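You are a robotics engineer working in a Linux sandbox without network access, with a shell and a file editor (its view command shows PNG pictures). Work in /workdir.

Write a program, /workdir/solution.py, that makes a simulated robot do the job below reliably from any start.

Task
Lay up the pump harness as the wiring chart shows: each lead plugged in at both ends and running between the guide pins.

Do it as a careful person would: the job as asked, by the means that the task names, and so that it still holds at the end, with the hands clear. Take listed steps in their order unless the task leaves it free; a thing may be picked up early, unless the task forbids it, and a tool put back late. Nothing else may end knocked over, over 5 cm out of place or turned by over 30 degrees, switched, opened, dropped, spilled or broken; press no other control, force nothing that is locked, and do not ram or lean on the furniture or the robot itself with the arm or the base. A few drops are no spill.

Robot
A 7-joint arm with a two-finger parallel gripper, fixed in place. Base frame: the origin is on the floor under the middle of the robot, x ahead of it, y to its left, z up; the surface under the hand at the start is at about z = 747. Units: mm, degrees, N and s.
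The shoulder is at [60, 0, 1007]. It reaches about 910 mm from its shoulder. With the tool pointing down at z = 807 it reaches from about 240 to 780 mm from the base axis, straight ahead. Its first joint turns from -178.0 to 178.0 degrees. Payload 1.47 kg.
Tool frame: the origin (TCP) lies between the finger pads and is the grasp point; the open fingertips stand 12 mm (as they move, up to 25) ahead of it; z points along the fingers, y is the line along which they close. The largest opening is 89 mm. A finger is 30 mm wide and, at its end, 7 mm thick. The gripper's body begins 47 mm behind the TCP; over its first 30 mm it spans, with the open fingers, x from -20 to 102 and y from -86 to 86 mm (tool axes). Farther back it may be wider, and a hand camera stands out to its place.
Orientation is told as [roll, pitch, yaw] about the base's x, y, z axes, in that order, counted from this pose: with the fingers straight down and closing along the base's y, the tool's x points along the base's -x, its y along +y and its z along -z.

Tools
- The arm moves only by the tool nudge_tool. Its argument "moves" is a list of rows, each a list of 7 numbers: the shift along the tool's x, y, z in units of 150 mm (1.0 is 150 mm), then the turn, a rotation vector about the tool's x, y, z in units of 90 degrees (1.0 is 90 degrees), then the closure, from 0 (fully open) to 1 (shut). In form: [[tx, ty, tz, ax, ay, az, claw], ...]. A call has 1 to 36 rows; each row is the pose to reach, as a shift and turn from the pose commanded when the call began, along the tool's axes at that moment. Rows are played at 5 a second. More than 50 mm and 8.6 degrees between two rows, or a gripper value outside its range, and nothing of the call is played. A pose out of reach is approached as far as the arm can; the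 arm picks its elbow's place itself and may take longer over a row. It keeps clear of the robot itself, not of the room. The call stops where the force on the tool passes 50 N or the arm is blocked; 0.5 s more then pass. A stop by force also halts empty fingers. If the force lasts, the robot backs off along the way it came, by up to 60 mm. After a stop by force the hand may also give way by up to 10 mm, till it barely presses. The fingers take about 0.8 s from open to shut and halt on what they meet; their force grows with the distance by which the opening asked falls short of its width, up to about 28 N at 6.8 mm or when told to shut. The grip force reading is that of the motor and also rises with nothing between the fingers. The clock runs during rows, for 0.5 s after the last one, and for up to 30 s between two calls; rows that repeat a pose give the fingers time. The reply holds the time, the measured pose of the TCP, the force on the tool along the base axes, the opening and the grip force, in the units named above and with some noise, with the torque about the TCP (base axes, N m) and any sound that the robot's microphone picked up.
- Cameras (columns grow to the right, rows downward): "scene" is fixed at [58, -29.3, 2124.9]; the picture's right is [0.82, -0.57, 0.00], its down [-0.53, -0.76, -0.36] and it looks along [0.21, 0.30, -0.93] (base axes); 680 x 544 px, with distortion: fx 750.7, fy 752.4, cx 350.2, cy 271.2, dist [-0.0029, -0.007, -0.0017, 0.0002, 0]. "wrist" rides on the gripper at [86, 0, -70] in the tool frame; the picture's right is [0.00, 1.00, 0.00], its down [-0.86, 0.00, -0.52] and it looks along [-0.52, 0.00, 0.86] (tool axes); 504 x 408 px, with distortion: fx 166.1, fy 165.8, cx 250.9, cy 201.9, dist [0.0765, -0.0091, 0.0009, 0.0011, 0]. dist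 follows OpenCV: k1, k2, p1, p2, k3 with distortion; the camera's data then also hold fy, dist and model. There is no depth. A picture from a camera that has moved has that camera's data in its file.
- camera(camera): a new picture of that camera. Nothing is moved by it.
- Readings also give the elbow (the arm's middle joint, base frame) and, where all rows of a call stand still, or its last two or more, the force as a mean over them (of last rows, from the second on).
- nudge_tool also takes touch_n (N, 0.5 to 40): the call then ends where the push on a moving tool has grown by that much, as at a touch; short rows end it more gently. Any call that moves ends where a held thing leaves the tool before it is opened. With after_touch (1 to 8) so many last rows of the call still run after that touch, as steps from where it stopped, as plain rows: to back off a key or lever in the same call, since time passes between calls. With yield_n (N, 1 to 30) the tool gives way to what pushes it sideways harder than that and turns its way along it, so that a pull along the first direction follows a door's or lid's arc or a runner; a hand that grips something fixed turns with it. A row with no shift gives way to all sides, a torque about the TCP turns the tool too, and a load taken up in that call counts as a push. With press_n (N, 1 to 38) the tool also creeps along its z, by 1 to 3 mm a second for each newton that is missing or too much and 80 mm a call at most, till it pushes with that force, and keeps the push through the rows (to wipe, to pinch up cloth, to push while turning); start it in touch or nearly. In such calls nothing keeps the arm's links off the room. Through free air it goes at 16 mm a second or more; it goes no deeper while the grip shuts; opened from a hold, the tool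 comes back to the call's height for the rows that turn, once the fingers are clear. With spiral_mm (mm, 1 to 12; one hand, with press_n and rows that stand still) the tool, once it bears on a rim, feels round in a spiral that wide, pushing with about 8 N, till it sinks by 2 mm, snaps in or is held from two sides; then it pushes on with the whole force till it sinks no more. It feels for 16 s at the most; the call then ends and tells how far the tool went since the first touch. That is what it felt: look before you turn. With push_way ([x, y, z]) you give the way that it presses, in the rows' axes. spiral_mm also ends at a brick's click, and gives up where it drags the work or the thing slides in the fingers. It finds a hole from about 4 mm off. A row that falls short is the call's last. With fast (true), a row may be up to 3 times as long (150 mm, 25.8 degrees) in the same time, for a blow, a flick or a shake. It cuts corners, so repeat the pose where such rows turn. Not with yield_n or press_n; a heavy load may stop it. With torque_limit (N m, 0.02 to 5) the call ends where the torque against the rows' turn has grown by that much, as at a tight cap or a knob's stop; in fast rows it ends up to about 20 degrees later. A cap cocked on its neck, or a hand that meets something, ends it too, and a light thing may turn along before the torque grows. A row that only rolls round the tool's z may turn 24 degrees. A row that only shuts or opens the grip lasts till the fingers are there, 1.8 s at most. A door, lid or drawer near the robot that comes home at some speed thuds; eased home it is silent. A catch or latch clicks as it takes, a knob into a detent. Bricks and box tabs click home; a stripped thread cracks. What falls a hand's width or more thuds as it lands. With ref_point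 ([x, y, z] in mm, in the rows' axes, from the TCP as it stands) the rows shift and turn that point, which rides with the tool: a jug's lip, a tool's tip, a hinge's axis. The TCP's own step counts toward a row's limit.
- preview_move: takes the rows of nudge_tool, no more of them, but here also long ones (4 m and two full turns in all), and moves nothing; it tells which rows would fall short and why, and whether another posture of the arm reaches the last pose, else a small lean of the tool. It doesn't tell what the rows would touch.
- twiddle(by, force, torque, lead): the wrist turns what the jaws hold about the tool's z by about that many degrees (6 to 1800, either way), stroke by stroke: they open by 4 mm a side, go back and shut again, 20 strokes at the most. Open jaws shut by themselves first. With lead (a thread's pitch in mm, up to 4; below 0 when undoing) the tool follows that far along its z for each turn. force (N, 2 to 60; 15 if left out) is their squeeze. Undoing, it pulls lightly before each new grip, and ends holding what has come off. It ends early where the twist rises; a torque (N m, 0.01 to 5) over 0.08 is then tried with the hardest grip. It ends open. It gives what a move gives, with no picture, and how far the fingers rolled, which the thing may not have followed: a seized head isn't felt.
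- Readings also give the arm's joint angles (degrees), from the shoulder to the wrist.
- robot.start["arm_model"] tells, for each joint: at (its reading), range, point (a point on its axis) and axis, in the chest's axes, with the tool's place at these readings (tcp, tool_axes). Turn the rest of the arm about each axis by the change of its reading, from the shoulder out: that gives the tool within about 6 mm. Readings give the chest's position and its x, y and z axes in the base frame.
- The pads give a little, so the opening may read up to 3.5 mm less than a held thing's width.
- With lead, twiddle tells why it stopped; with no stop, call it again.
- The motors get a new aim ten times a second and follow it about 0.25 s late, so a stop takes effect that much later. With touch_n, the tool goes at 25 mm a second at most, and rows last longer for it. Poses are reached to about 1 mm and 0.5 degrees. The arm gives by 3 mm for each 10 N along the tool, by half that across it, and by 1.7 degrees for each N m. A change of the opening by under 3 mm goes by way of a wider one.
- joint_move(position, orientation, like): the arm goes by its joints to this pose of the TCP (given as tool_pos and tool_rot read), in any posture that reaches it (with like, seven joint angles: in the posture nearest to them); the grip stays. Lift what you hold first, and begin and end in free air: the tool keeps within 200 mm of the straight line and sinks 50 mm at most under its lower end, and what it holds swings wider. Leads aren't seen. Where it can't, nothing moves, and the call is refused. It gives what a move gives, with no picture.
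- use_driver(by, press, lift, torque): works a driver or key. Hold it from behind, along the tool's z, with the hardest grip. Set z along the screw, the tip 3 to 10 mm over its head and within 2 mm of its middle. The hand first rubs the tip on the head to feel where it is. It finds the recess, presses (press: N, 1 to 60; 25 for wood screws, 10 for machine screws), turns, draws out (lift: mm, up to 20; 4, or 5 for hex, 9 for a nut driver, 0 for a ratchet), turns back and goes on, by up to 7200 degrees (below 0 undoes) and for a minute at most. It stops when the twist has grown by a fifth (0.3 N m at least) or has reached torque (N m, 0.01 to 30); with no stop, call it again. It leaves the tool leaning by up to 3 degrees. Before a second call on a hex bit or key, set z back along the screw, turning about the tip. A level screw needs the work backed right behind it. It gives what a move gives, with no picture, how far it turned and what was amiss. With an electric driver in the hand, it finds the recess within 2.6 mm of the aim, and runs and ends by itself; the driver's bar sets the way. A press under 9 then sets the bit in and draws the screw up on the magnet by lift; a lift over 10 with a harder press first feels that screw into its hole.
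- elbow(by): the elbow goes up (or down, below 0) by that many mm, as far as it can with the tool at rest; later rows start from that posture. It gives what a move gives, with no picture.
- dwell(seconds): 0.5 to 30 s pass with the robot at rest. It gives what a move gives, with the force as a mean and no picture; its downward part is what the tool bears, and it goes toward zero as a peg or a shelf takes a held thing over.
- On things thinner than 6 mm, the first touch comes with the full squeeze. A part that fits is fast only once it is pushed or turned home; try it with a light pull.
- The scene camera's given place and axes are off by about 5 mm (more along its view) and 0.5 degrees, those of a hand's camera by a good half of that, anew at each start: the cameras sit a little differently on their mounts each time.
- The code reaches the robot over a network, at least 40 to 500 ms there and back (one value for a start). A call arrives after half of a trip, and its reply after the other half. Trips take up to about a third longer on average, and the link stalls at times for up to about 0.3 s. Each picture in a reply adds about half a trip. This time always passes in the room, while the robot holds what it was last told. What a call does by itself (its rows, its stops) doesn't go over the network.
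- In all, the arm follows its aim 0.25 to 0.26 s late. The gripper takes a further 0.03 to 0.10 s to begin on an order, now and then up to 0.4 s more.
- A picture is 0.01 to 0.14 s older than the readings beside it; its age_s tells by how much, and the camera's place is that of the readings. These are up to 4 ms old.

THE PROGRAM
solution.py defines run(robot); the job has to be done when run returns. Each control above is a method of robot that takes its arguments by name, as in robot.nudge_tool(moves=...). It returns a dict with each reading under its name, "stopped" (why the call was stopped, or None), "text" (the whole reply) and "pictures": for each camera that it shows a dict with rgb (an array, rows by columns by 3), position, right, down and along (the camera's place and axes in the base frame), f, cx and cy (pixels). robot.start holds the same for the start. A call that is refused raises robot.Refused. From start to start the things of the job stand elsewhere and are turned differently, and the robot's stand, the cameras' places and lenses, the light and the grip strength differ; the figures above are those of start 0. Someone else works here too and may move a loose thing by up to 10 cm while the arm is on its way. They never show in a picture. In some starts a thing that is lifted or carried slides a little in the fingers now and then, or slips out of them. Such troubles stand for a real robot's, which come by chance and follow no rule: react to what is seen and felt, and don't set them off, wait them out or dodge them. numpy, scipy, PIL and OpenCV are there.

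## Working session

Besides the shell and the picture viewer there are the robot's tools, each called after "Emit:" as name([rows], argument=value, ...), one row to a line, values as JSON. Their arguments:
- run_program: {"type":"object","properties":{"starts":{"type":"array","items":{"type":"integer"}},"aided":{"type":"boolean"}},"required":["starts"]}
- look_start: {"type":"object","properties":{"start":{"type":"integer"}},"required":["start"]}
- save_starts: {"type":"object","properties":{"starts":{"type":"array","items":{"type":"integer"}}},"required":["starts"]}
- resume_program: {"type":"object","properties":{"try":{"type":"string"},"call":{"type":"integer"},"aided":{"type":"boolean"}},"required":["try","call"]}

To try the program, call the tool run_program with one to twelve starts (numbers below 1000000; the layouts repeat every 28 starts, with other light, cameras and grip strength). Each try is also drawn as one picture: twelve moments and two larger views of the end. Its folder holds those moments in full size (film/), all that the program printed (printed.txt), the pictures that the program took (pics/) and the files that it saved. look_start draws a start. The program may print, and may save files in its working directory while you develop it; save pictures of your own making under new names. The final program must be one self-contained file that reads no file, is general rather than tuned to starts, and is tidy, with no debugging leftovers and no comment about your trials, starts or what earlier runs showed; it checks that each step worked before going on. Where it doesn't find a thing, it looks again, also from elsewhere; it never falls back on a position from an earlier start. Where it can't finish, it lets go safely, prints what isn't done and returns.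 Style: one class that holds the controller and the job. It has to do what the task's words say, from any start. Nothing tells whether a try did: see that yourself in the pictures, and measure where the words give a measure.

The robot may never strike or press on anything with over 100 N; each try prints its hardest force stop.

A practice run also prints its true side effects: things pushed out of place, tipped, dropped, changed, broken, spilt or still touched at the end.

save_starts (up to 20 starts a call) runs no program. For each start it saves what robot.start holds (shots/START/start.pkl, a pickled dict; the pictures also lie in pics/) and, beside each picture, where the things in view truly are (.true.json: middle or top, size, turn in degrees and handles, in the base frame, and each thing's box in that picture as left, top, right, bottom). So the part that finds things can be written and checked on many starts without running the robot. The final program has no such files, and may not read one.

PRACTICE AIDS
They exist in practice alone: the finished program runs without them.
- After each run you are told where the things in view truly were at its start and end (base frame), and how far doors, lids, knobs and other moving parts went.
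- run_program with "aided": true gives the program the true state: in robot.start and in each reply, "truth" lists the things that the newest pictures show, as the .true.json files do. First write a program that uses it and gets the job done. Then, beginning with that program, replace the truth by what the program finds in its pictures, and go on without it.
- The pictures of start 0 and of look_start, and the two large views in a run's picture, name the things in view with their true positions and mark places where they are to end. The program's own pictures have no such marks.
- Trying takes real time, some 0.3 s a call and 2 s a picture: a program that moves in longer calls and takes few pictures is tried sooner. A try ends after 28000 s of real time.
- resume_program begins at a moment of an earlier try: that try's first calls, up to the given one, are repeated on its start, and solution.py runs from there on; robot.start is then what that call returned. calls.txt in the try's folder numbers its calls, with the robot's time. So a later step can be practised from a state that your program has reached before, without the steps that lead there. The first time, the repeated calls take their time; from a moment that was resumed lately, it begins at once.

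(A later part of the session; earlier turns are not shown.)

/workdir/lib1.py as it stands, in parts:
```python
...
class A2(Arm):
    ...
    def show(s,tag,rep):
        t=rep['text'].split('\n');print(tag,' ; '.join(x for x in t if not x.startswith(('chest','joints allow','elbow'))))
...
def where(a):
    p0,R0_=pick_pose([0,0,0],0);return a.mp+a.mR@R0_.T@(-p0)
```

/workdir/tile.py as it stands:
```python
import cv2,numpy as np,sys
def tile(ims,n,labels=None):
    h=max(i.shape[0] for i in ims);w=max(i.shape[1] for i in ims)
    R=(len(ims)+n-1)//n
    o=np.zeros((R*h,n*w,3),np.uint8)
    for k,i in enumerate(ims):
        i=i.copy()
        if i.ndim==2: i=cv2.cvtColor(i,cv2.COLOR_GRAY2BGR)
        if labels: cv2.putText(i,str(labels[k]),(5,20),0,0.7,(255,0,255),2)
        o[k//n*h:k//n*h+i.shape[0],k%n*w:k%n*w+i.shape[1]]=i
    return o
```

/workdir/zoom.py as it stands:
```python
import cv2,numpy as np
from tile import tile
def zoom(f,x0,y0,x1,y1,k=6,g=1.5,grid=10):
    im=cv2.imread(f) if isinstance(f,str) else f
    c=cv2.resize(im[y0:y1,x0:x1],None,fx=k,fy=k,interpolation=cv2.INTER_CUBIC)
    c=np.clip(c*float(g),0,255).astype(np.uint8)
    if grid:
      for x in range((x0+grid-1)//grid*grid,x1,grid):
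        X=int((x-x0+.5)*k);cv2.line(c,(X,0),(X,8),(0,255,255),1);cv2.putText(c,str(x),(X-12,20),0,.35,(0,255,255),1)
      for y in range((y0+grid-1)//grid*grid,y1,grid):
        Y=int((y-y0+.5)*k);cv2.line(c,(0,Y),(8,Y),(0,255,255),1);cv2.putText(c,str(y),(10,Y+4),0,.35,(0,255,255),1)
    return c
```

View /workdir/v/a.png

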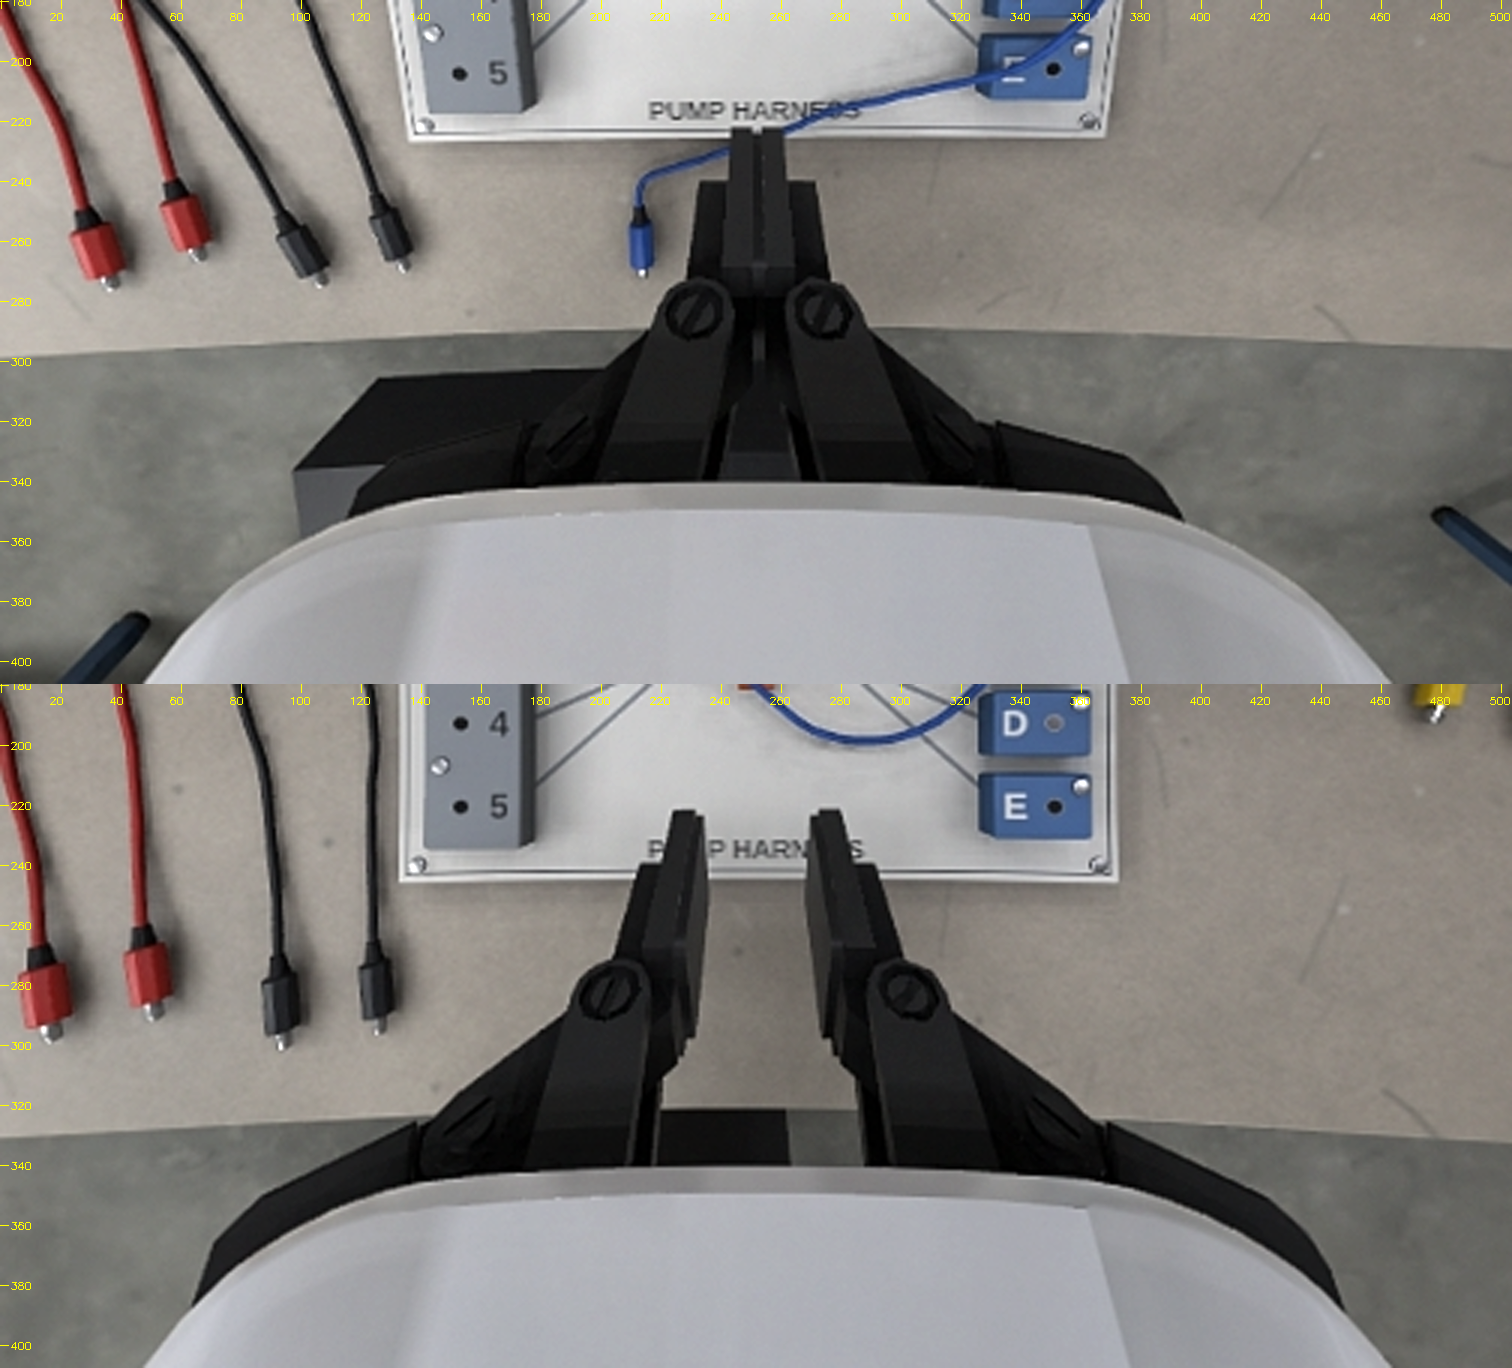

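```bash
mkdir -p /workdir/src; cd /workdir; cat > src/p1_base.py <<'E'
"""Lay up the pump harness: plug in five leads and lay each between the guide pins.

Lengths are in mm, angles in degrees.  Board coordinates have their origin at the
guide, level with the tops of the sockets: u runs toward sockets 1 and A, v toward
the numbered strip, w upward.
"""
from types import SimpleNamespace

import cv2
import numpy as np
from scipy import ndimage, optimize, sparse
from scipy.sparse.csgraph import dijkstra
from scipy.spatial import cKDTree
from scipy.spatial.transform import Rotation

# The wiring chart: colour of the lead, and its two sockets.
WIRING = {"red": "1D", "blue": "2A", "yellow": "3E", "green": "4B", "black": "5C"}

SOCKETS = {name: np.array([76.0 - 38 * i, v, 0.0])
           for names, v in (("12345", 135), ("ABCDE", -135)) for i, name in enumerate(names)}
SOCKET_Z = 772.0           # first guess at the height of the sockets; it is measured later
TABLE_W, BOARD_W, PLATE_W, NECK_W, PIN_TOP_W = -32.0, -20.0, -16.0, 25.0, 37.0
HUES = {"red": -1, "orange": -42, "yellow": -84, "green": -150, "blue": 125}

UP = np.array([0.0, 0.0, 1.0])
CAMERA = np.array([86.0, 0.0, -70.0])      # the hand camera, in the tool frame
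TOOL_DOWN = np.diag([-1.0, 1.0, -1.0])     # the tool's axes at roll, pitch and yaw of zero
FINGERTIP = 25.0                           # how far the nearly shut fingertips lead the TCP


# ---------------------------------------------------------------- geometry

def unit(vector):
    return np.asarray(vector, float) / np.linalg.norm(vector)


def wrap(angle):
    return (angle + 180) % 360 - 180


def ramp(value, low, high):
    """0 at `low`, 1 at `high`, linear in between."""
    return np.clip((value - low) / (high - low), 0, 1)


def along(heading, pitch=0.0):
    """Unit vector with this heading, rising by `pitch`."""
    h, p = np.radians(heading), np.radians(pitch)
    return np.stack(np.broadcast_arrays(np.cos(h) * np.cos(p), np.sin(h) * np.cos(p), np.sin(p)), -1)


def heading_of(vector):
    return float(np.degrees(np.arctan2(vector[1], vector[0])))


def pitch_of(vector):
    return float(np.degrees(np.arctan2(vector[2], np.hypot(vector[0], vector[1]))))


def turn(axis, angle):
    return Rotation.from_euler(axis, angle, degrees=True).as_matrix()


def hand_axes(heading, tilt):
    """Tool axes with the camera's side toward `heading` and the fingers swung that way by `tilt`."""
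    return turn("z", heading) @ turn("y", -tilt) @ np.diag([1.0, -1.0, -1.0])


def to_base(board, points):
    return np.asarray(points, float) @ turn("z", board.yaw).T + board.origin


def to_board(board, points):
    return (np.asarray(points, float) - board.origin) @ turn("z", board.yaw)


def grid(*axes):
    return np.stack(np.meshgrid(*axes, indexing="ij"), -1)


# ---------------------------------------------------------------- pictures

def make_view(picture, opening=None):
    """A picture with its camera and colour maps; `opening` masks the fingers in a hand picture."""
    left, _, right = np.linalg.svd(np.array([picture["right"], picture["down"], picture["along"]], float))
    view = SimpleNamespace(origin=np.array(picture["position"], float), axes=left @ right,
                           focal=np.array([picture["f"], picture.get("fy", picture["f"])], float),
                           centre=np.array([picture["cx"], picture["cy"]], float),
                           dist=np.array(picture.get("dist", np.zeros(5)), float))
    rgb = np.asarray(picture["rgb"], np.float32)
    view.clear = np.ones(rgb.shape[:2], np.float32)
    if opening is not None:
        edge = np.array([(.11, .05), (.17, .18), (.21, .38), (.29, .48), (.55, .66), (.82, .74), (9, .78), (9, 9)])
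        edge[:, 0] += opening * np.array([.0047, .0048, .0054, .0066, .008, .009, 0, 0])
        outline = np.vstack([edge, edge[::-1] * [-1, 1]]) * view.focal + view.centre
        cv2.fillPoly(view.clear, [np.round(outline).astype(np.int32)], 0)

    logs = np.log(rgb + 8)
    maps = np.dstack([logs[..., 0] - logs[..., 1], logs[..., 2] - logs[..., 1], logs.mean(-1)])
    usable = maps[view.clear > 0]
    maps -= np.median(usable[usable[:, 2] >= np.median(usable[:, 2])], axis=0)
    view.light = maps[..., 2].copy()
    view.strength = np.hypot(maps[..., 0], maps[..., 1])
    hue = np.degrees(np.arctan2(maps[..., 1], maps[..., 0]))
    view.colour = {name: ramp(view.strength, .18, .5) * ramp(abs(wrap(hue - centre)), width + 14, width) * view.clear
                   for (name, centre), width in zip(HUES.items(), (16, 12, 16, 24, 24))}
    around = cv2.morphologyEx(cv2.GaussianBlur(view.light, (0, 0), 1), cv2.MORPH_CLOSE, np.ones((31, 31), np.uint8))
    view.dark = ramp(np.maximum(view.light, view.light - around), -.45, -1.0) * view.clear
    view.colour["black"] = view.dark * ramp(view.strength, .42, .26)
    return view


def corrected(view, fix):
    """The view with its camera turned (fix[:3]) and shifted (fix[3:]) in its own axes."""
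    axes = Rotation.from_rotvec(fix[:3], degrees=True).as_matrix() @ view.axes
    return SimpleNamespace(**{**vars(view), "axes": axes, "origin": view.origin + fix[3:] @ view.axes})


def project(view, points):
    """Pixels of base-frame points; far outside the picture for points that it cannot show."""
    local = (np.asarray(points, float) - view.origin) @ view.axes.T
    depth = np.maximum(local[..., 2], 1e-3)
    x, y = local[..., 0] / depth, local[..., 1] / depth
    r = x * x + y * y
    k1, k2, p1, p2, k3 = view.dist
    gain = 1 + r * (k1 + r * (k2 + r * k3))
    flat = np.stack([x * gain + 2 * p1 * x * y + p2 * (r + 2 * x * x),
                     y * gain + 2 * p2 * x * y + p1 * (r + 2 * y * y)], -1)
    return np.where((r < 4.5)[..., None], flat * view.focal + view.centre, -1000.0)


def on_plane(view, pixels, z):
    """The points at height z that these pixels show."""
    matrix = np.array([[view.focal[0], 0, view.centre[0]], [0, view.focal[1], view.centre[1]], [0, 0, 1]])
    flat = cv2.undistortPoints(np.asarray(pixels, float).reshape(-1, 1, 2), matrix, view.dist).reshape(-1, 2)
    rays = np.c_[flat, np.ones(len(flat))] @ view.axes
    return view.origin + rays * ((z - view.origin[2]) / np.minimum(rays[:, 2], -1e-3))[:, None]


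def sample(image, pixels, outside=0.0):
    """Interpolated values of a one-channel map at pixels of any shape."""
    flat = pixels.reshape(-1, 2).astype(np.float32)
    padded = np.vstack([flat, np.zeros((-len(flat) % 1024, 2), np.float32)]).reshape(-1, 1024, 2)
    values = cv2.remap(np.asarray(image, np.float32), padded, None, cv2.INTER_LINEAR, borderValue=outside)
    return values.ravel()[:len(flat)].reshape(pixels.shape[:-1])


E
cat > src/p2_board.py <<'E'
# ---------------------------------------------------------------- the board

def spot_board(view):
    """The board's rough pose, from its orange guide plate, blue blocks and grey strip: (score, board)."""
    orange = cv2.GaussianBlur(view.colour["orange"], (0, 0), 1.5)
    count, labels = cv2.connectedComponents((orange > .15).astype(np.uint8))
    if count < 2:
        return 0.0, None
    index = np.arange(1, count)
    largest = index[np.argsort(-ndimage.sum(orange, labels, index))[:25]]
    centres = np.array(ndimage.center_of_mass(orange, labels, largest))[:, ::-1]
    rows = np.array([76.0, 38, 0, -38, -76])
    blocks = grid(np.r_[rows - 9, rows + 9], [-146.0, -128], [0.0]).reshape(-1, 3)
    strip = grid(np.r_[rows - 10, rows + 10], [131.0, 145], [0.0]).reshape(-1, 3)
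    white = grid([-85.0, -50, 50, 85], [-45.0, -20, 20, 45], [BOARD_W]).reshape(-1, 3)
    beyond = np.array([[106.0, -132, 0], [-106, -132, 0], [106, 132, 0], [-106, 132, 0]])
    yaws = np.arange(-180, 180, 1.5)
    turns = turn("z", yaws[:, None])
    best = (0.0, None)
    for centre in on_plane(view, centres, SOCKET_Z + PLATE_W):
        if not 200 < np.hypot(*centre[:2]) < 900:
            continue
        origin = np.r_[centre[:2], SOCKET_Z]
        at_blocks, at_strip, at_white, at_beyond = (project(view, origin + np.einsum("nij,kj->nki", turns, points))
                                                    for points in (blocks, strip, white, beyond))
        level = np.median(sample(view.light, at_white, -2), axis=1)[:, None]
        grey = ramp(level - sample(view.light, at_strip, 2), .15, .35) * (sample(view.strength, at_strip) < .35)
        score = (sample(view.colour["blue"], at_blocks).mean(1) * (.2 + .8 * grey.mean(1))
                 * (1 - .3 * sample(view.colour["blue"], at_beyond).mean(1)) * ramp(level[:, 0], -.7, -.3))
        score = ndimage.uniform_filter1d(score, 3, mode="wrap")
        if score.max() > best[0]:
            best = (float(score.max()), SimpleNamespace(origin=origin, yaw=float(yaws[score.argmax()])))
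    return best


def spot_holes(view, board):
    """Pixels of the socket holes that the view shows clearly, by socket name."""
    step, radius = .5, 30
    offsets = np.arange(-radius, radius + 1) * step
    patch = grid(offsets, offsets, [0.0])[:, :, 0]
    distance = np.linalg.norm(patch[radius - 12:radius + 13, radius - 12:radius + 13], axis=-1)
    disc, ring = distance < 2.8, (distance > 4.3) & (distance < 6)
    kernel = (ring / ring.sum() - disc / disc.sum()).astype(np.float32)
    response = {}
    for name, socket in SOCKETS.items():
        pixels = project(view, to_base(board, socket + patch))
        if sample(view.clear, pixels).min() > .5:
            response[name] = cv2.filter2D(np.exp(sample(view.light, pixels)), -1, kernel)
            response[name] /= np.median(np.exp(sample(view.light, pixels)))
    if len(response) < 4:
        return {}

    def cell(name, du, dv, spin):
        shift = (turn("z", spin) @ SOCKETS[name] - SOCKETS[name])[:2]
        return [np.clip(np.round((d + s) / step).astype(int) + radius, 5, 2 * radius - 5) for d, s in zip((du, dv), shift)]

    du, dv = np.meshgrid(np.arange(-9, 9.1, .5), np.arange(-9, 9.1, .5), indexing="ij")
    spins = np.arange(-3, 3.1, .25)
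    total = np.array([sum(np.clip(r[tuple(cell(name, du, dv, spin))], 0, .5) for name, r in response.items())
                      for spin in spins])
    k, i, j = np.unravel_index(total.argmax(), total.shape)
    holes = {}
    for name, r in response.items():
        a, b = cell(name, du[i, j], dv[i, j], spins[k])
        window = r[a - 5:a + 6, b - 5:b + 6]
        if window[2:-2, 2:-2].max() >= max(window.max(), .25):
            centre = np.array(ndimage.center_of_mass(np.maximum(window - .7 * window.max(), 0)))
            offset = (centre + [a - 5 - radius, b - 5 - radius]) * step
            holes[name] = project(view, to_base(board, SOCKETS[name] + np.r_[offset, 0]))
    return holes


def fit_board(views, board):
    """Fit the board's pose and the hand camera's mounting to the holes: (board, fix, holes used)."""
    seen = [(view, spot_holes(view, board)) for view in views]
    seen = [(view, np.array([SOCKETS[name] for name in holes]), np.array(list(holes.values())))
            for view, holes in seen if holes]
    if not seen:
        return board, np.zeros(6), 0

    def misses(x):
        pose = SimpleNamespace(origin=x[:3], yaw=x[3])
        return np.vstack([project(corrected(view, x[4:]), to_base(pose, holes)) - pixels for view, holes, pixels in seen])

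    def residuals(x):
        return np.r_[misses(x).ravel() / .4, x[4:7] / .5, x[7:] / 4]

    x = np.r_[board.origin, board.yaw, np.zeros(6)]
    for loss in ("soft_l1", "cauchy"):
        x = optimize.least_squares(residuals, x, loss=loss, f_scale=1.5, x_scale="jac").x
    return SimpleNamespace(origin=x[:3], yaw=float(x[3])), x[4:], int((np.linalg.norm(misses(x), axis=1) < 1).sum())


E
cat > dv.py <<'E'
import glob,json,pickle,time
for f in sorted(glob.glob('/workdir/src/p[1-4]*.py')): exec(compile(open(f).read(),f,'exec'))
from tile import tile
def loadpic(f):
    p=json.load(open(f.replace('.png','.json')));p['rgb']=cv2.imread(f)[...,::-1].copy();return p
def rundir(r): return sorted(glob.glob('/workdir/runs/*'))[-1] if r=='-' else glob.glob('/workdir/runs/'+r+'*')[0]
def bgr(p,g=None):
    i=p['rgb'][...,::-1].astype(float);return np.clip(i*(g or 130/max(60,np.median(i))),0,255).astype(np.uint8).copy()
E
cat > t1.py <<'E'
from dv import *
for d in sorted(glob.glob('shots/*'),key=lambda s:int(s.split('/')[1])):
    s=pickle.load(open(d+'/start.pkl','rb'));o=[]
    t=time.time()
    for c in('scene','wrist'):
        sc,b=spot_board(make_view(s['pictures'][c],89 if c=='wrist' else None))
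        o.append('%s %.2f %s %s'%(c,sc,*((np.round(b.origin[:2]),b.yaw) if b else (0,0))))
        if b: o.append('r %.0f az %.0f'%(np.hypot(*b.origin[:2]),heading_of(b.origin)))
    print(d,*o,'%.1fs'%(time.time()-t),sep=' | ')
E
python3 t1.py
```

```text
shots/0 | scene 0.20 [714. 449.] 28.5 | r 843 az 32 | wrist 0.15 [407. 334.] 27.0 | r 527 az 39 | 0.1s
shots/1 | scene 0.88 [343. 474.] 45.0 | r 585 az 54 | wrist 0.74 [335. 472.] 42.0 | r 579 az 55 | 0.1s
shots/2 | scene 0.63 [481. -50.] -1.5 | r 484 az -6 | wrist 0.38 [471. -49.] 0.0 | r 474 az -6 | 0.1s
shots/3 | scene 0.73 [469. 346.] 45.0 | r 582 az 36 | wrist 0.35 [477. 331.] 42.0 | r 581 az 35 | 0.1s
shots/4 | scene 0.57 [466. -48.] -1.5 | r 468 az -6 | wrist 0.84 [478. -48.] 0.0 | r 481 az -6 | 0.1s
shots/5 | scene 0.80 [408. 342.] 45.0 | r 532 az 40 | wrist 0.72 [403. 335.] 43.5 | r 523 az 40 | 0.1s
shots/6 | scene 0.86 [430.  96.] -1.5 | r 441 az 13 | wrist 0.68 [420. 107.] 0.0 | r 434 az 14 | 0.1s
shots/7 | scene 0.41 [469. 336.] 43.5 | r 577 az 36 | wrist 0.00 0 0 | 0.1s
shots/8 | scene 0.22 [ 849. -121.] -1.5 | r 858 az -8 | wrist 0.64 [474. -47.] 0.0 | r 477 az -6 | 0.1s
shots/9 | scene 0.81 [479.  47.] -1.5 | r 481 az 6 | wrist 0.75 [471.  49.] 0.0 | r 473 az 6 | 0.1s
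shots/10 | scene 0.88 [439.  -6.] -1.5 | r 439 az -1 | wrist 0.44 [423.  -2.] -1.5 | r 423 az -0 | 0.1s
shots/11 | scene 0.50 [488.  51.] -6.0 | r 490 az 6 | wrist 0.70 [475.  49.] 0.0 | r 477 az 6 | 0.1s
shots/12 | scene 0.60 [476. 107.] 0.0 | r 488 az 13 | wrist 0.82 [471.  96.] -1.5 | r 481 az 12 | 0.1s
shots/13 | scene 0.66 [398. 407.] 45.0 | r 569 az 46 | wrist 0.77 [412. 410.] 42.0 | r 581 az 45 | 0.1s
shots/14 | scene 0.39 [468.  14.] -4.5 | r 468 az 2 | wrist 0.63 [473.  -3.] 0.0 | r 473 az -0 | 0.1s
shots/15 | scene 0.61 [486.  93.] 0.0 | r 495 az 11 | wrist 0.74 [478. 100.] -3.0 | r 489 az 12 | 0.1s
shots/16 | scene 0.63 [430.   5.] -1.5 | r 430 az 1 | wrist 0.74 [423.   1.] -1.5 | r 423 az 0 | 0.1s
shots/17 | scene 0.86 [478. -51.] -3.0 | r 481 az -6 | wrist 0.74 [474. -49.] -1.5 | r 477 az -6 | 0.1s
shots/18 | scene 0.24 [670. 555.] 33.0 | r 870 az 40 | wrist 0.07 [331. 401.] -3.0 | r 520 az 51 | 0.1s
shots/19 | scene 0.73 [431.  15.] -1.5 | r 432 az 2 | wrist 0.77 [433.  -5.] -1.5 | r 433 az -1 | 0.1s
shots/20 | scene 0.86 [ 464. -101.] -1.5 | r 475 az -12 | wrist 0.80 [477. -99.] -1.5 | r 487 az -12 | 0.1s
shots/21 | scene 0.63 [350. 423.] 39.0 | r 549 az 50 | wrist 0.48 [337. 404.] 45.0 | r 526 az 50 | 0.1s
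shots/22 | scene 0.61 [460. 333.] 43.5 | r 568 az 36 | wrist 0.00 0 0 | 0.1s
shots/23 | scene 0.14 [745. -16.] -33.0 | r 745 az -1 | wrist 0.72 [424.  49.] 0.0 | r 427 az 7 | 0.1s
shots/24 | scene 0.53 [465.   2.] 0.0 | r 465 az 0 | wrist 0.77 [478. -11.] -1.5 | r 479 az -1 | 0.1s
shots/25 | scene 0.82 [434. 424.] 45.0 | r 607 az 44 | wrist 0.17 [441. 450.] 42.0 | r 630 az 46 | 0.1s
shots/26 | scene 0.47 [332. 415.] 45.0 | r 532 az 51 | wrist 0.00 0 0 | 0.1s
shots/27 | scene 0.23 [450. 371.] 45.0 | r 583 az 40 | wrist 0.56 [437. 369.] 43.5 | r 572 az 40 | 0.1s
shots/28 | scene 0.73 [406. 345.] 45.0 | r 533 az 40 | wrist 0.00 0 0 | 0.1s
shots/29 | scene 0.72 [336. 477.] 45.0 | r 584 az 55 | wrist 0.00 [-234.  706.] 43.5 | r 744 az 108 | 0.1s
shots/30 | scene 0.60 [476. -58.] -1.5 | r 480 az -7 | wrist 0.18 [473. -47.] 16.5 | r 475 az -6 | 0.1s
shots/31 | scene 0.85 [489. 330.] 45.0 | r 590 az 34 | wrist 0.44 [473. 333.] 45.0 | r 579 az 35 | 0.1s
shots/56 | scene 0.60 [404. 323.] 45.0 | r 517 az 39 | wrist 0.47 [401. 328.] 40.5 | r 518 az 39 | 0.1s
shots/57 | scene 0.61 [350. 488.] 45.0 | r 600 az 54 | wrist 0.00 0 0 | 0.1s
shots/1000 | scene 0.34 [486. -93.] -1.5 | r 495 az -11 | wrist 0.86 [473. -99.] 0.0 | r 483 az -12 | 0.1s
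shots/4321 | scene 0.71 [488.  30.] 0.0 | r 489 az 4 | wrist 0.68 [470.  52.] 0.0 | r 472 az 6 | 0.1s
shots/99999 | scene 0.41 [473.  41.] 7.5 | r 475 az 5 | wrist 0.68 [475.  52.] -1.5 | r 477 az 6 | 0.1s
shots/123456 | scene 0.48 [480. -38.] -12.0 | r 482 az -4 | wrist 0.68 [472. -53.] 0.0 | r 475 az -6 | 0.1s
shots/555555 | scene 0.79 [483. 337.] 43.5 | r 589 az 35 | wrist 0.00 0 0 | 0.1s
shots/777001 | scene 0.79 [324. 492.] 45.0 | r 589 az 57 | wrist 0.15 [337. 477.] 43.5 | r 585 az 55 | 0.1s
```

```bash
cd /workdir; cat > t2.py <<'E'
from dv import *
import sys
for r in sys.argv[1:]:
    fs=sorted(glob.glob(rundir(r)+'/pics/*wrist.png'))
    V=[make_view(loadpic(f),28) for f in fs]
    b=SimpleNamespace(origin=np.array([477,-48,772.]),yaw=1.)
    t=time.time()
    print([len(spot_holes(v,b)) for v in V])
    b2,fix,n=fit_board(V,b);print(r,b2,fix.round(2),n,time.time()-t)
    b2,fix,n=fit_board([corrected(v,fix) for v in V],b2);print(r,b2,fix.round(2),n,time.time()-t)
E
python3 t2.py 012 004 005 011
```

```text
[8, 5, 9, 6, 8, 8]
012 namespace(origin=array([475.03167419, -50.02354584, 773.45160803]), yaw=0.0630434182917778) [-0.19  0.14 -0.22  0.27 -0.39 -0.93] 44 0.2654554843902588
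012 namespace(origin=array([475.06436947, -50.34518063, 773.46212807]), yaw=0.05405051985395514) [-0.   -0.   -0.01  0.31 -0.01 -0.01] 44 0.4009735584259033
[8, 7, 9, 0, 5, 6, 7, 3, 0, 0, 0, 0, 0]
004 namespace(origin=array([475.19504866, -50.50601369, 774.47694257]), yaw=0.2482909520049016) [-0.22  0.02 -0.04 -1.66 -0.44 -2.05] 44 0.3088679313659668
004 namespace(origin=array([475.23903848, -50.50880783, 774.70823589]), yaw=0.26029655139075897) [-0.01  0.    0.01  0.01  0.15 -0.21] 48 0.46927595138549805
[9, 0, 0, 0, 0, 5, 3, 2, 0]
005 namespace(origin=array([474.34281291, -50.63915435, 773.08640119]), yaw=0.07398938810779931) [ 0.08 -0.12 -0.06 -0.08  1.47  1.07] 19 0.19427084922790527
005 namespace(origin=array([474.51873755, -50.64570329, 773.0074901 ]), yaw=0.13193000274610595) [ 0.1  -0.    0.06 -0.   -0.57 -0.34] 24 0.30647850036621094
[8, 2, 4, 4, 3, 2, 7, 4, 3, 3, 6, 3, 1, 1, 5, 3, 0, 2, 2, 1, 3, 1, 3]
011 namespace(origin=array([475.31186847, -49.44780798, 773.78426692]), yaw=0.03849252341227888) [-0.01  0.07 -0.21 -0.6  -1.51 -1.36] 59 0.8837652206420898
011 namespace(origin=array([475.28850304, -49.4550333 , 773.73709071]), yaw=0.055771191484513254) [-0.02  0.    0.02  0.06  0.09  0.02] 58 1.3851680755615234
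```

```bash
cd /workdir; cat > src/p3_plug.py <<'E'
# ---------------------------------------------------------------- plugs

def plug_fit(views, colour, centres, axes):
    """How well plugs with these middles and axes (pin to cable) explain the views: 0 to 1 for each."""
    total, weight = 0, 0
    for view in views:
        sight = centres - view.origin
        sight /= np.linalg.norm(sight, axis=1, keepdims=True)
        cos = abs((sight * axes).sum(1))
        side = np.cross(axes, sight)
        sin = np.linalg.norm(side, axis=1)
        side /= sin[:, None] + 1e-9
        forward = np.cross(sight, side)

        def look(image, stations, widths, rim=0.0, extra=0.0):
            """Mean of a map over points given along the plug's axis and across its outline."""
            s, t = grid(np.asarray(stations, float), np.asarray(widths, float)).reshape(-1, 2).T
            p = sin[:, None] * s + cos[:, None] * rim * np.sqrt(np.maximum(36 - t * t, 0)) + extra
            points = centres[:, None] + p[..., None] * forward[:, None] + t[:, None] * side[:, None]
            return sample(image, project(view, points)).mean(1)

        own = view.colour[colour]
        body = look(own, [-10, -5, 0, 5, 10], [-4.5, -2, 2, 4.5])
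        flanks = look(own, [-10, -5, 0, 5, 10], [-8.5, 8.5])
        pin_end = look(own, [-13], [-4, 4], -1, 1.5) - look(own, [-13], [-4.5, 0, 4.5], -1, -2)
        boot_end = look(own, [13], [-4.7, 4.7], 1, -1.5) - look(own, [13], [-5.5, 5.5], 1, 3)
        boot = look(view.dark, [17, 19, 21], [-1, 1]) * (1 if colour == "black" else 1 - look(own, [17, 19], [0]))
        cable = look(own, [26, 29], [0]) - look(own, [-21, -26, -29], [0])
        shown = look(view.clear, [-20, 0, 25], [-8, 8]) > .99
        total += shown * body * (.3 * (1 - flanks) + .2 * pin_end + .1 * boot_end + .25 * boot + .15 * cable)
        weight += shown
    return total / np.maximum(weight, .75 * len(views))


def refine_plug(views, colour, start, spread):
    """The best plug near `start` = (x, y, z, heading, pitch), searched within about `spread`."""
    best, spread = np.array(start, float), np.array(spread, float)
    steps = np.random.default_rng(0).normal(size=(9, 300, 5))
    for batch in steps:
        trials = best + batch * spread
        fit = plug_fit(views, colour, trials[:, :3], along(trials[:, 3], trials[:, 4]))
        elite = trials[np.argsort(-fit)[:25]]
        best, spread = elite.mean(0), .8 * elite.std(0) + .25 * spread
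    fit = plug_fit(views, colour, best[None, :3], along(best[3], best[4])[None])[0]
    return SimpleNamespace(centre=best[:3], heading=wrap(best[3]), pitch=best[4], fit=float(fit))


def spot_plugs(view, colour, z, near, reach):
    """Plugs of this colour lying at about height z within `reach` of a point, the likeliest first."""
    span = np.arange(-reach, reach + 1, 2.0)
    plane = grid(near[0] + span, near[1] + span, [z])[:, :, 0]
    flat = sample(view.colour[colour], project(view, plane))
    thick = cv2.GaussianBlur(flat, (0, 0), 1.8) - cv2.GaussianBlur(flat, (0, 0), 8)
    peaks = (thick == ndimage.maximum_filter(thick, 3)) & (thick > .25)
    spots = plane[peaks][np.argsort(-thick[peaks])[:80]]
    if not len(spots):
        return []
    poses = grid(np.arange(len(spots)), np.arange(0, 360, 12), [-6, -3, 0, 3, 6]).reshape(-1, 3)
    axes = along(poses[:, 1])
    centres = spots[poses[:, 0]] + axes * poses[:, 2:]
    fit = plug_fit([view], colour, centres, axes)
    plugs = []
    while len(plugs) < 5 and fit.max() > .25:
        k = fit.argmax()
        plugs.append(refine_plug([view], colour, [*centres[k], poses[k, 1], 0], [2, 2, 0, 7, 0]))
        offset = centres - centres[k]
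        fit[np.hypot(offset @ axes[k] / 2.5, offset @ np.cross(axes[k], UP)) < 8] = 0
    return sorted(plugs, key=lambda plug: -plug.fit)


E
cat > t3.py <<'E'
from dv import *
import sys
for f in sorted(glob.glob('runs/*/p*_wrist*.pkl')):
    rep=pickle.load(open(f,'rb'))
    if 'truth' not in rep: continue
    p=rep['pictures']['wrist']
    if p['along'][2]>-.7: continue
    v=make_view(p,rep['opening']);t=time.time();out=[]
    for col in WIRING:
        T=[np.array(t['centre']) for t in rep['truth'] if t['name']==col+' harness plug']
        P=spot_plugs(v,col,746,v.origin,400)
        s=col+':'
        for q in P:
            e=min([q.centre-t for t in T],key=np.linalg.norm) if T else np.ones(3)*99
            s+=' %.2f%s'%(q.fit,'(%.1f,%.1f)'%tuple(e[:2]) if np.linalg.norm(e)<10 else 'X')
        out.append(s)
    print(f[5:8],f[-13:-10],'h%.0f'%(v.origin[2]-746),*out,'%.1fs'%(time.time()-t))
E
python3 t3.py | head -60
```

```text
Traceback (most recent call last):
  File "/workdir/t3.py", line 8, in <module>
    v=make_view(p,rep['opening']);t=time.time();out=[]
                  ~~~^^^^^^^^^^^
KeyError: 'opening'
```

```bash
cd /workdir; sed -i "s/rep\['opening'\]/rep.get('opening',30)/" t3.py; python3 t3.py | head -60
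```

```text
004 p01 h255 red: 1.00(1.0,0.4) blue: 1.00(2.1,0.4) 0.97(2.9,0.9) 0.58X 0.58X 0.54X yellow: 0.99(3.8,1.8) green: black: 0.93(2.9,-2.9) 0.81(3.2,-2.0) 0.71X 0.63X 0.58X 0.5s
004 p03 h175 red: blue: 0.60X 0.53X 0.48X 0.48X 0.46X yellow: green: black: 0.44X 0.41X 0.41X 0.41X 0.36X 0.3s
004 p04 h155 red: blue: yellow: green: black: 0.69X 0.58X 0.57X 0.1s
004 p05 h153 red: blue: 0.62X 0.53X 0.47X 0.46X 0.41X yellow: green: black: 0.72X 0.71X 0.46X 0.39X 0.39X 0.3s
004 p06 h165 red: blue: 0.59X 0.59X 0.57X 0.56X 0.56X yellow: green: black: 0.76X 0.69X 0.68X 0.67X 0.66X 0.3s
004 p07 h160 red: blue: 0.59X 0.58X 0.57X 0.57X 0.56X yellow: green: black: 0.76X 0.73X 0.68X 0.68X 0.66X 0.3s
004 p08 h154 red: blue: 0.55X 0.54X 0.54X 0.53X 0.52X yellow: green: black: 0.77X 0.74X 0.71X 0.68X 0.67X 0.4s
004 p10 h129 red: 1.00(1.5,2.3) 0.96(3.2,3.1) blue: yellow: green: 0.74(2.5,4.8) 0.55(3.8,4.8) black: 0.73X 0.70X 0.67X 0.63X 0.3s
004 p11 h104 red: 0.86(1.3,2.4) blue: yellow: green: black: 0.60X 0.47X 0.1s
004 p12 h104 red: 0.89(2.8,2.4) blue: yellow: green: black: 0.1s
004 p13 h104 red: 0.88(2.8,2.5) blue: yellow: green: black: 0.1s
005 p01 h138 red: 1.00(-0.3,0.3) 0.99(0.8,1.1) blue: 0.28X 0.25X yellow: 0.29X green: black: 0.67X 0.66X 0.63X 0.62(6.4,-4.3) 0.50X 0.4s
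005 p02 h78 red: 1.00(0.3,0.9) blue: 0.29X yellow: green: black: 0.69X 0.64X 0.60X 0.56X 0.52X 0.3s
005 p03 h78 red: 1.00(-0.1,0.5) 0.41X blue: 0.31X yellow: green: black: 0.69X 0.64X 0.58X 0.52X 0.34X 0.3s
005 p05 h177 red: 1.00(-0.7,0.3) 0.99(1.0,0.4) blue: 0.27X yellow: green: black: 0.78(1.5,-1.0) 0.69X 0.65X 0.65X 0.56X 0.3s
005 p07 h317 red: 0.98(-1.7,2.4) 0.96(-0.4,2.8) blue: 0.49X 0.46X 0.45X 0.43X 0.40X yellow: green: 0.94(0.2,5.0) 0.94(1.3,3.8) black: 0.82(-0.4,2.1) 0.68X 0.67X 0.65X 0.54X 0.5s
006 p07 h324 red: 0.93(2.1,0.8) 0.91(1.6,-0.2) blue: 0.88(1.3,-1.6) 0.87(1.9,-0.8) 0.49X 0.45X 0.43X yellow: 0.46(1.6,-0.3) green: 0.94(2.6,1.1) 0.93(1.8,1.4) black: 0.82X 0.78(1.9,-1.8) 0.71X 0.64X 0.35X 0.5s
008 p08 h255 red: 0.97(1.3,0.7) 0.97(0.7,-0.5) blue: 0.29X yellow: green: 0.99(2.1,0.9) 0.98(1.5,0.8) black: 0.85X 0.84(2.0,-0.5) 0.66X 0.58X 0.54X 0.3s
009 p01 h231 red: 1.00(1.2,0.3) 0.98(0.3,-0.4) blue: 0.28X yellow: green: black: 0.78X 0.67X 0.64X 0.60X 0.60X 0.3s
009 p03 h313 red: blue: 0.74(-1.1,-0.0) 0.68(-2.2,-0.7) 0.41X 0.40X 0.39X yellow: 0.32X green: black: 0.65X 0.59X 0.58X 0.56X 0.52X 0.4s
009 p05 h263 red: 0.29X blue: 0.89(-2.6,0.3) 0.88(-2.5,-0.4) 0.53X 0.52X 0.51X yellow: 0.97(-2.5,-0.2) 0.96(-3.3,0.2) 0.32X green: black: 0.55X 0.54X 0.52X 0.51X 0.49X 0.4s
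009 p07 h264 red: blue: 0.95(-3.7,0.6) 0.92(-4.0,-0.1) 0.61X 0.60X 0.53X yellow: 0.97(-3.0,0.9) 0.96(-2.9,-0.1) 0.32X green: black: 0.53X 0.52X 0.52X 0.46X 0.45X 0.5s
009 p09 h194 red: blue: 0.58X 0.49X 0.38X 0.33X yellow: 1.00(-3.7,-0.6) 0.99(-2.5,-1.0) 0.36X 0.35X green: black: 0.41X 0.39X 0.36X 0.36X 0.4s
009 p11 h163 red: blue: 0.51X 0.50X 0.47X 0.47X 0.41X yellow: 1.00(-2.8,-1.1) 1.00(-4.1,-1.0) green: black: 0.35X 0.32X 0.32X 0.3s
009 p13 h174 red: blue: 0.96(-4.5,-1.6) 0.60X 0.53X 0.52X 0.47X yellow: 1.00(-2.6,-1.3) 1.00(-3.3,-1.5) green: black: 0.36X 0.36X 0.30X 0.3s
009 p19 h254 red: 1.00(-0.5,0.6) 0.98(-0.3,2.1) blue: 0.93(0.2,-2.6) 0.92(1.1,-1.3) 0.55X 0.53X 0.48X yellow: 1.00(0.9,-2.5) green: black: 0.78X 0.65X 0.64X 0.42X 0.36X 0.4s
011 p09 h259 red: 0.99(-2.2,-1.7) 0.99(-2.9,-2.7) blue: 0.82X 0.56X 0.49X 0.46X 0.45X yellow: 1.00(0.7,-2.0) green: black: 0.91(-0.4,-4.9) 0.82(-0.1,-3.4) 0.4s
011 p16 h259 red: 1.00X 0.59X 0.45X 0.38X 0.31X blue: 0.75X 0.57X 0.50X 0.47X 0.46X yellow: 1.00(0.2,-1.5) green: black: 0.86(-0.4,-4.5) 0.74(-0.3,-3.4) 0.4s
011 p23 h259 red: 1.00X 0.60X 0.33X 0.28X 0.26X blue: 0.75X 0.56X 0.53X 0.48X 0.48X yellow: 1.00(0.7,-2.9) green: black: 0.96X 0.65X 0.58X 0.47X 0.44X 0.5s
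011 p30 h260 red: 1.00X 0.48X 0.33X 0.32X 0.30X blue: 0.77X 0.56X 0.52X 0.52X 0.49X yellow: 1.00(0.3,-2.6) green: 0.65X 0.59X 0.40X 0.32X 0.29X black: 0.94X 0.61X 0.59X 0.37X 0.36X 0.6s
011 p37 h259 red: 1.00X 0.47X 0.39X 0.38X 0.34X blue: 0.72X 0.64X 0.62X 0.59X 0.55X yellow: 0.68X 0.54X 0.39X 0.38X 0.34X green: 0.61X 0.55X 0.39X 0.34X 0.32X black: 0.82X 0.63X 0.61X 0.57X 0.36X 0.7s
012 p01 h256 red: 1.00(-1.9,-2.1) blue: 0.57X 0.52X 0.47X 0.47X 0.44X yellow: 0.99(1.0,-1.6) 0.29X green: black: 0.85(0.7,-5.3) 0.81(-0.3,-4.1) 0.34X 0.34X 0.32X 0.5s
012 p02 h254 red: 0.99(-2.4,-1.2) 0.98(-1.8,-1.6) 0.29X 0.28X blue: 0.56X 0.51X 0.50X 0.48X 0.47X yellow: green: 0.96(-2.6,-1.1) 0.95(-2.1,-0.7) black: 0.30X 0.4s
012 p03 h264 red: 0.94(-4.0,-0.2) 0.94(-4.0,-0.0) blue: 0.54X 0.52X 0.52X 0.50X 0.49X yellow: 1.00(-1.0,-1.4) green: black: 0.81(-0.8,-2.4) 0.78(-0.9,-2.1) 0.72X 0.71X 0.33X 0.4s
012 p04 h255 red: blue: 0.89(-3.0,0.3) 0.59X 0.57X 0.53X 0.50X yellow: 1.00(-0.5,-0.6) 1.00(-0.8,-0.2) green: black: 0.89(-0.2,-3.9) 0.46(-7.9,-5.8) 0.44X 0.32X 0.4s
012 p05 h254 red: 0.99(-2.6,-2.0) 0.96(-2.7,-1.1) blue: 0.68X 0.54X 0.50X 0.49X 0.47X yellow: green: black: 0.83(0.6,-3.8) 0.78(0.1,-3.4) 0.46(-8.3,-3.2) 0.34X 0.33X 0.4s
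012 p06 h235 red: 1.00(-2.6,-2.2) blue: 0.56X 0.56X 0.50X 0.50X 0.49X yellow: green: black: 0.91(0.3,-5.0) 0.85(0.1,-3.9) 0.47X 0.41X 0.39X 0.4s
```

```bash
cd /workdir; cat > t4.py <<'E'
from dv import *
import sys
ims=[]
for f in sys.argv[2:]:
    rep=pickle.load(open(glob.glob(f'runs/{f[:3]}*/p{f[3:]}_wrist*.pkl')[0],'rb'));p=rep['pictures']['wrist'];v=make_view(p,30)
    col=sys.argv[1]
    im=bgr(p);m=cv2.cvtColor((v.colour[col]*255).astype(np.uint8),cv2.COLOR_GRAY2BGR)
    for q in spot_plugs(v,col,746,v.origin,400):
        a,b=project(v,np.array([q.centre,q.centre+25*along(q.heading)])).astype(int)
        cv2.arrowedLine(m,tuple(a),tuple(b),(0,0,255),1);cv2.putText(m,'%.2f'%q.fit,tuple(a+8),0,.4,(0,255,0))
    ims+=[im,m]
cv2.imwrite('v/a.png',tile(ims,4))
E
python3 t4.py black 00406 00408 00501 00808 01109 01206
```

```text
(no output)
```

View /workdir/v/a.png

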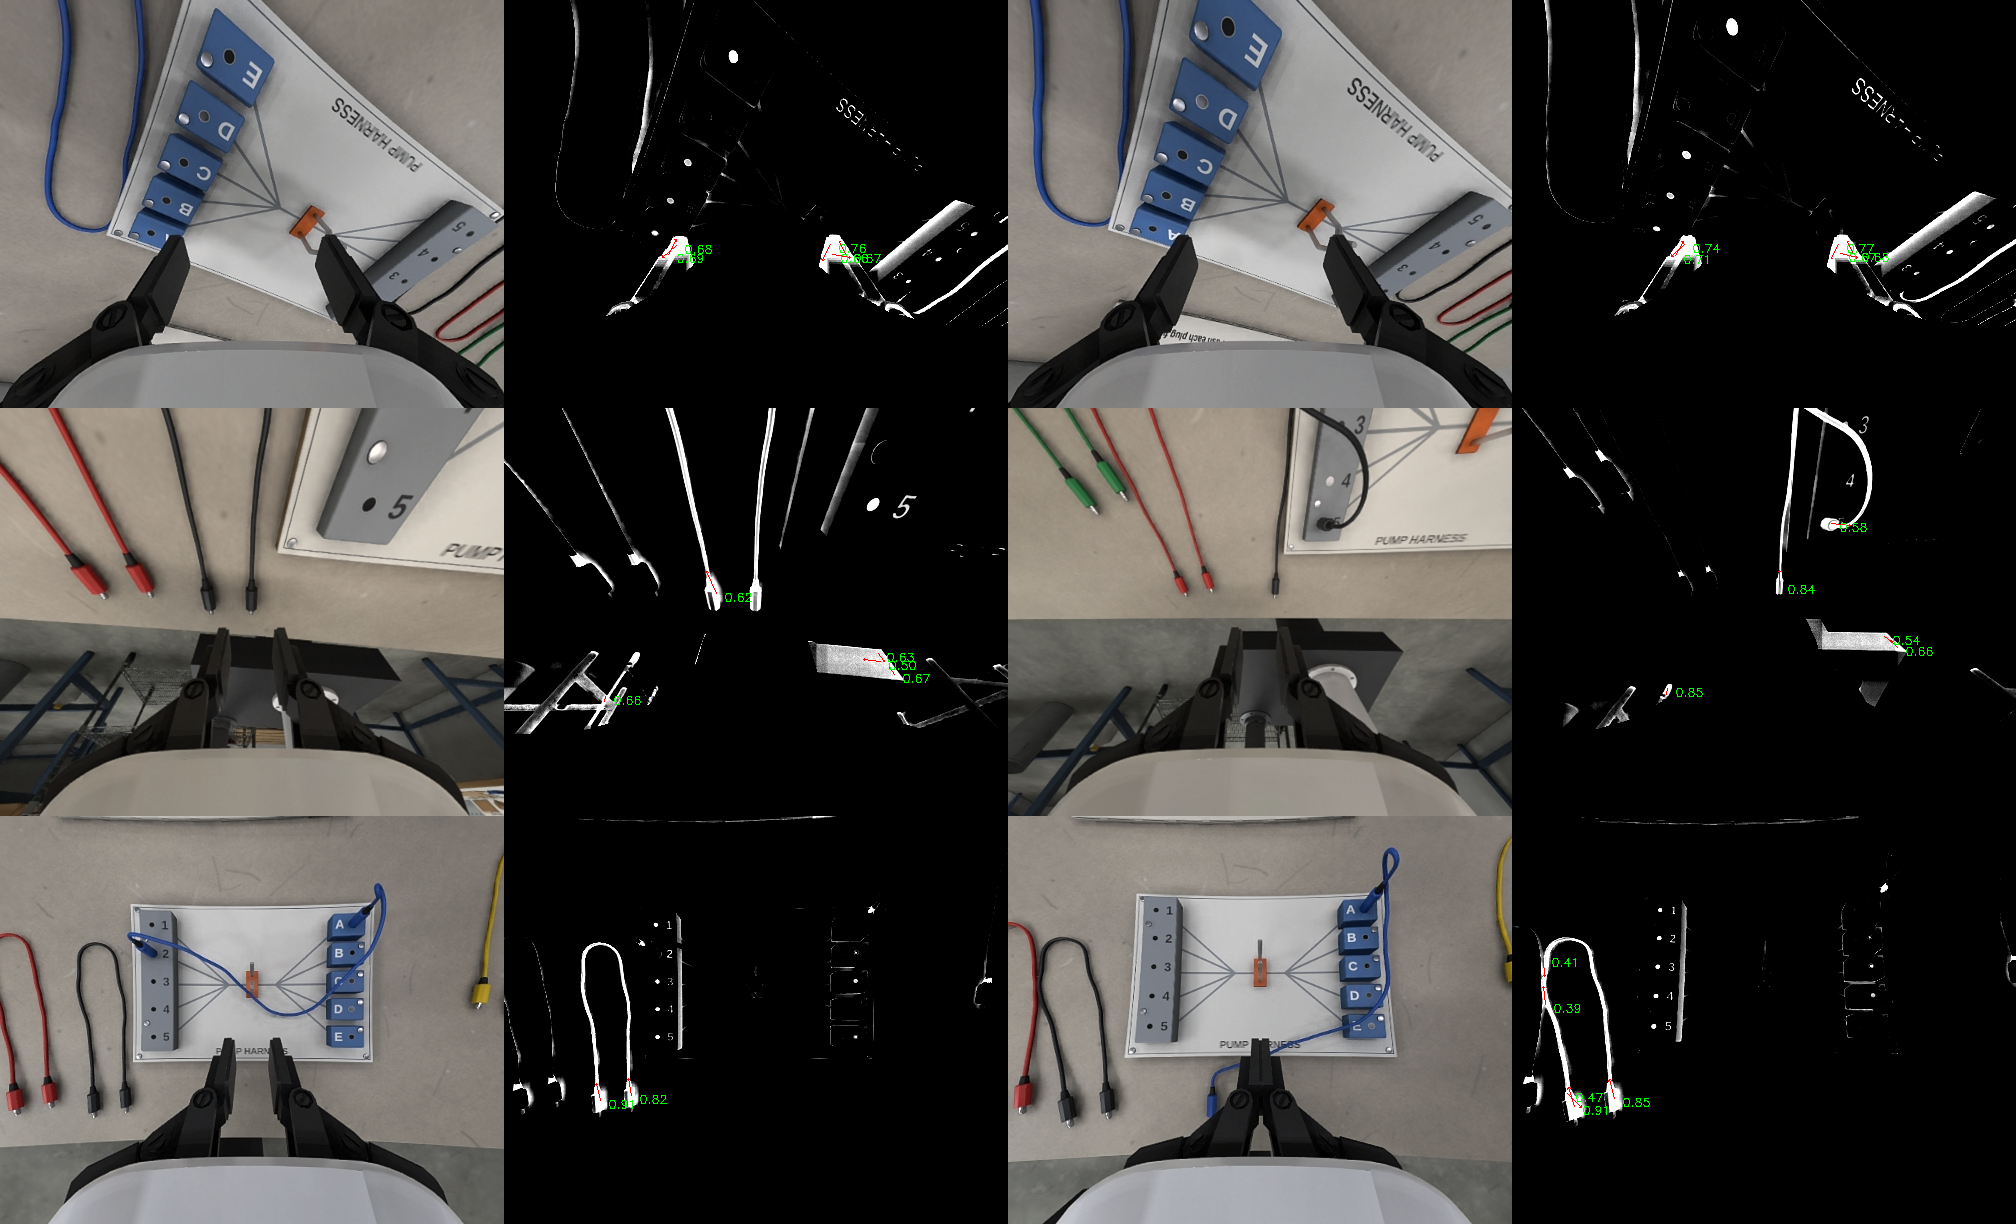

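```bash
cd /workdir; python3 - <<'E'
from dv import *
from zoom import zoom
np.set_printoptions(linewidth=250,precision=2,suppress=True)
ims=[]
for f,(x0,y0) in (('00501',(190,160)),('01109',(80,255)),('01206',(45,255)),('00808',(235,150))):
    rep=pickle.load(open(glob.glob(f'runs/{f[:3]}*/p{f[3:]}_wrist*.pkl')[0],'rb'));p=rep['pictures']['wrist'];v=make_view(p,30)
    ims.append(zoom(bgr(p),x0,y0,x0+80,y0+60,k=8,g=1.5))
    y=y0+33;rgb=p['rgb'][y-2:y+3,x0+5:x0+35].mean(0);L=np.log(rgb+8)
    print(f);print(v.light[y,x0+5:x0+35]);print(L[:,2]-L[:,0])
cv2.imwrite('v/a.png',tile(ims,2))
E
```

```text
00501
[-0.21 -0.23 -0.24 -0.25 -0.26 -0.27 -0.27 -0.47 -1.08 -1.21 -0.83 -0.69 -0.7  -0.74 -1.01 -1.52 -1.54 -1.55 -1.6  -1.6  -1.3  -1.04 -0.89 -0.8  -0.69 -0.57 -0.49 -0.46 -0.43 -0.41]
[-0.16 -0.17 -0.17 -0.16 -0.16 -0.15 -0.14 -0.12 -0.13 -0.06 -0.02  0.    0.    0.01  0.01  0.    0.   -0.03 -0.07 -0.12 -0.15 -0.15 -0.16 -0.17 -0.16 -0.15 -0.15 -0.15 -0.16 -0.16]
01109
[-0.01  0.   -0.19 -0.55 -0.46 -0.42 -1.07 -1.25 -1.28 -1.26 -1.2  -1.71 -1.68 -1.74 -1.68 -1.23 -1.07 -0.98 -0.63 -0.42 -0.35 -0.28 -0.23 -0.19 -0.15 -0.13 -0.09 -0.06 -0.03 -0.02]
[-0.07 -0.05 -0.04 -0.    0.04  0.06  0.11  0.11  0.08  0.07  0.07  0.08  0.03 -0.04 -0.08 -0.08 -0.09 -0.1  -0.08 -0.09 -0.09 -0.1  -0.09 -0.09 -0.08 -0.08 -0.09 -0.09 -0.08 -0.09]
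01206
[-0.37 -0.49 -0.44 -0.39 -0.86 -1.07 -1.01 -1.03 -1.06 -1.04 -1.1  -1.52 -1.71 -1.64 -1.68 -1.79 -1.65 -1.28 -1.12 -0.97 -0.89 -0.83 -0.74 -0.62 -0.56 -0.5  -0.38 -0.28 -0.19 -0.15]
[ 0.    0.04  0.05  0.06  0.07  0.1   0.08  0.08  0.09  0.09  0.08  0.07  0.05  0.01 -0.01 -0.04 -0.04 -0.08 -0.1  -0.09 -0.09 -0.09 -0.09 -0.1  -0.09 -0.09 -0.09 -0.09 -0.09 -0.09]
00808
[-0.13 -0.12 -0.12 -0.11 -0.11 -0.11 -0.12 -0.12 -0.13 -0.11 -0.1  -0.1  -0.1  -0.11 -0.12 -0.12 -0.14 -0.16 -0.16 -0.19 -0.25 -0.28 -0.33 -0.58 -1.2  -1.24 -0.95 -0.85 -0.92 -1.26]
[-0.17 -0.17 -0.17 -0.18 -0.18 -0.18 -0.18 -0.18 -0.19 -0.19 -0.19 -0.19 -0.19 -0.19 -0.18 -0.18 -0.18 -0.18 -0.17 -0.17 -0.18 -0.17 -0.15 -0.14 -0.13 -0.03  0.02  0.01 -0.04 -0.13]
```

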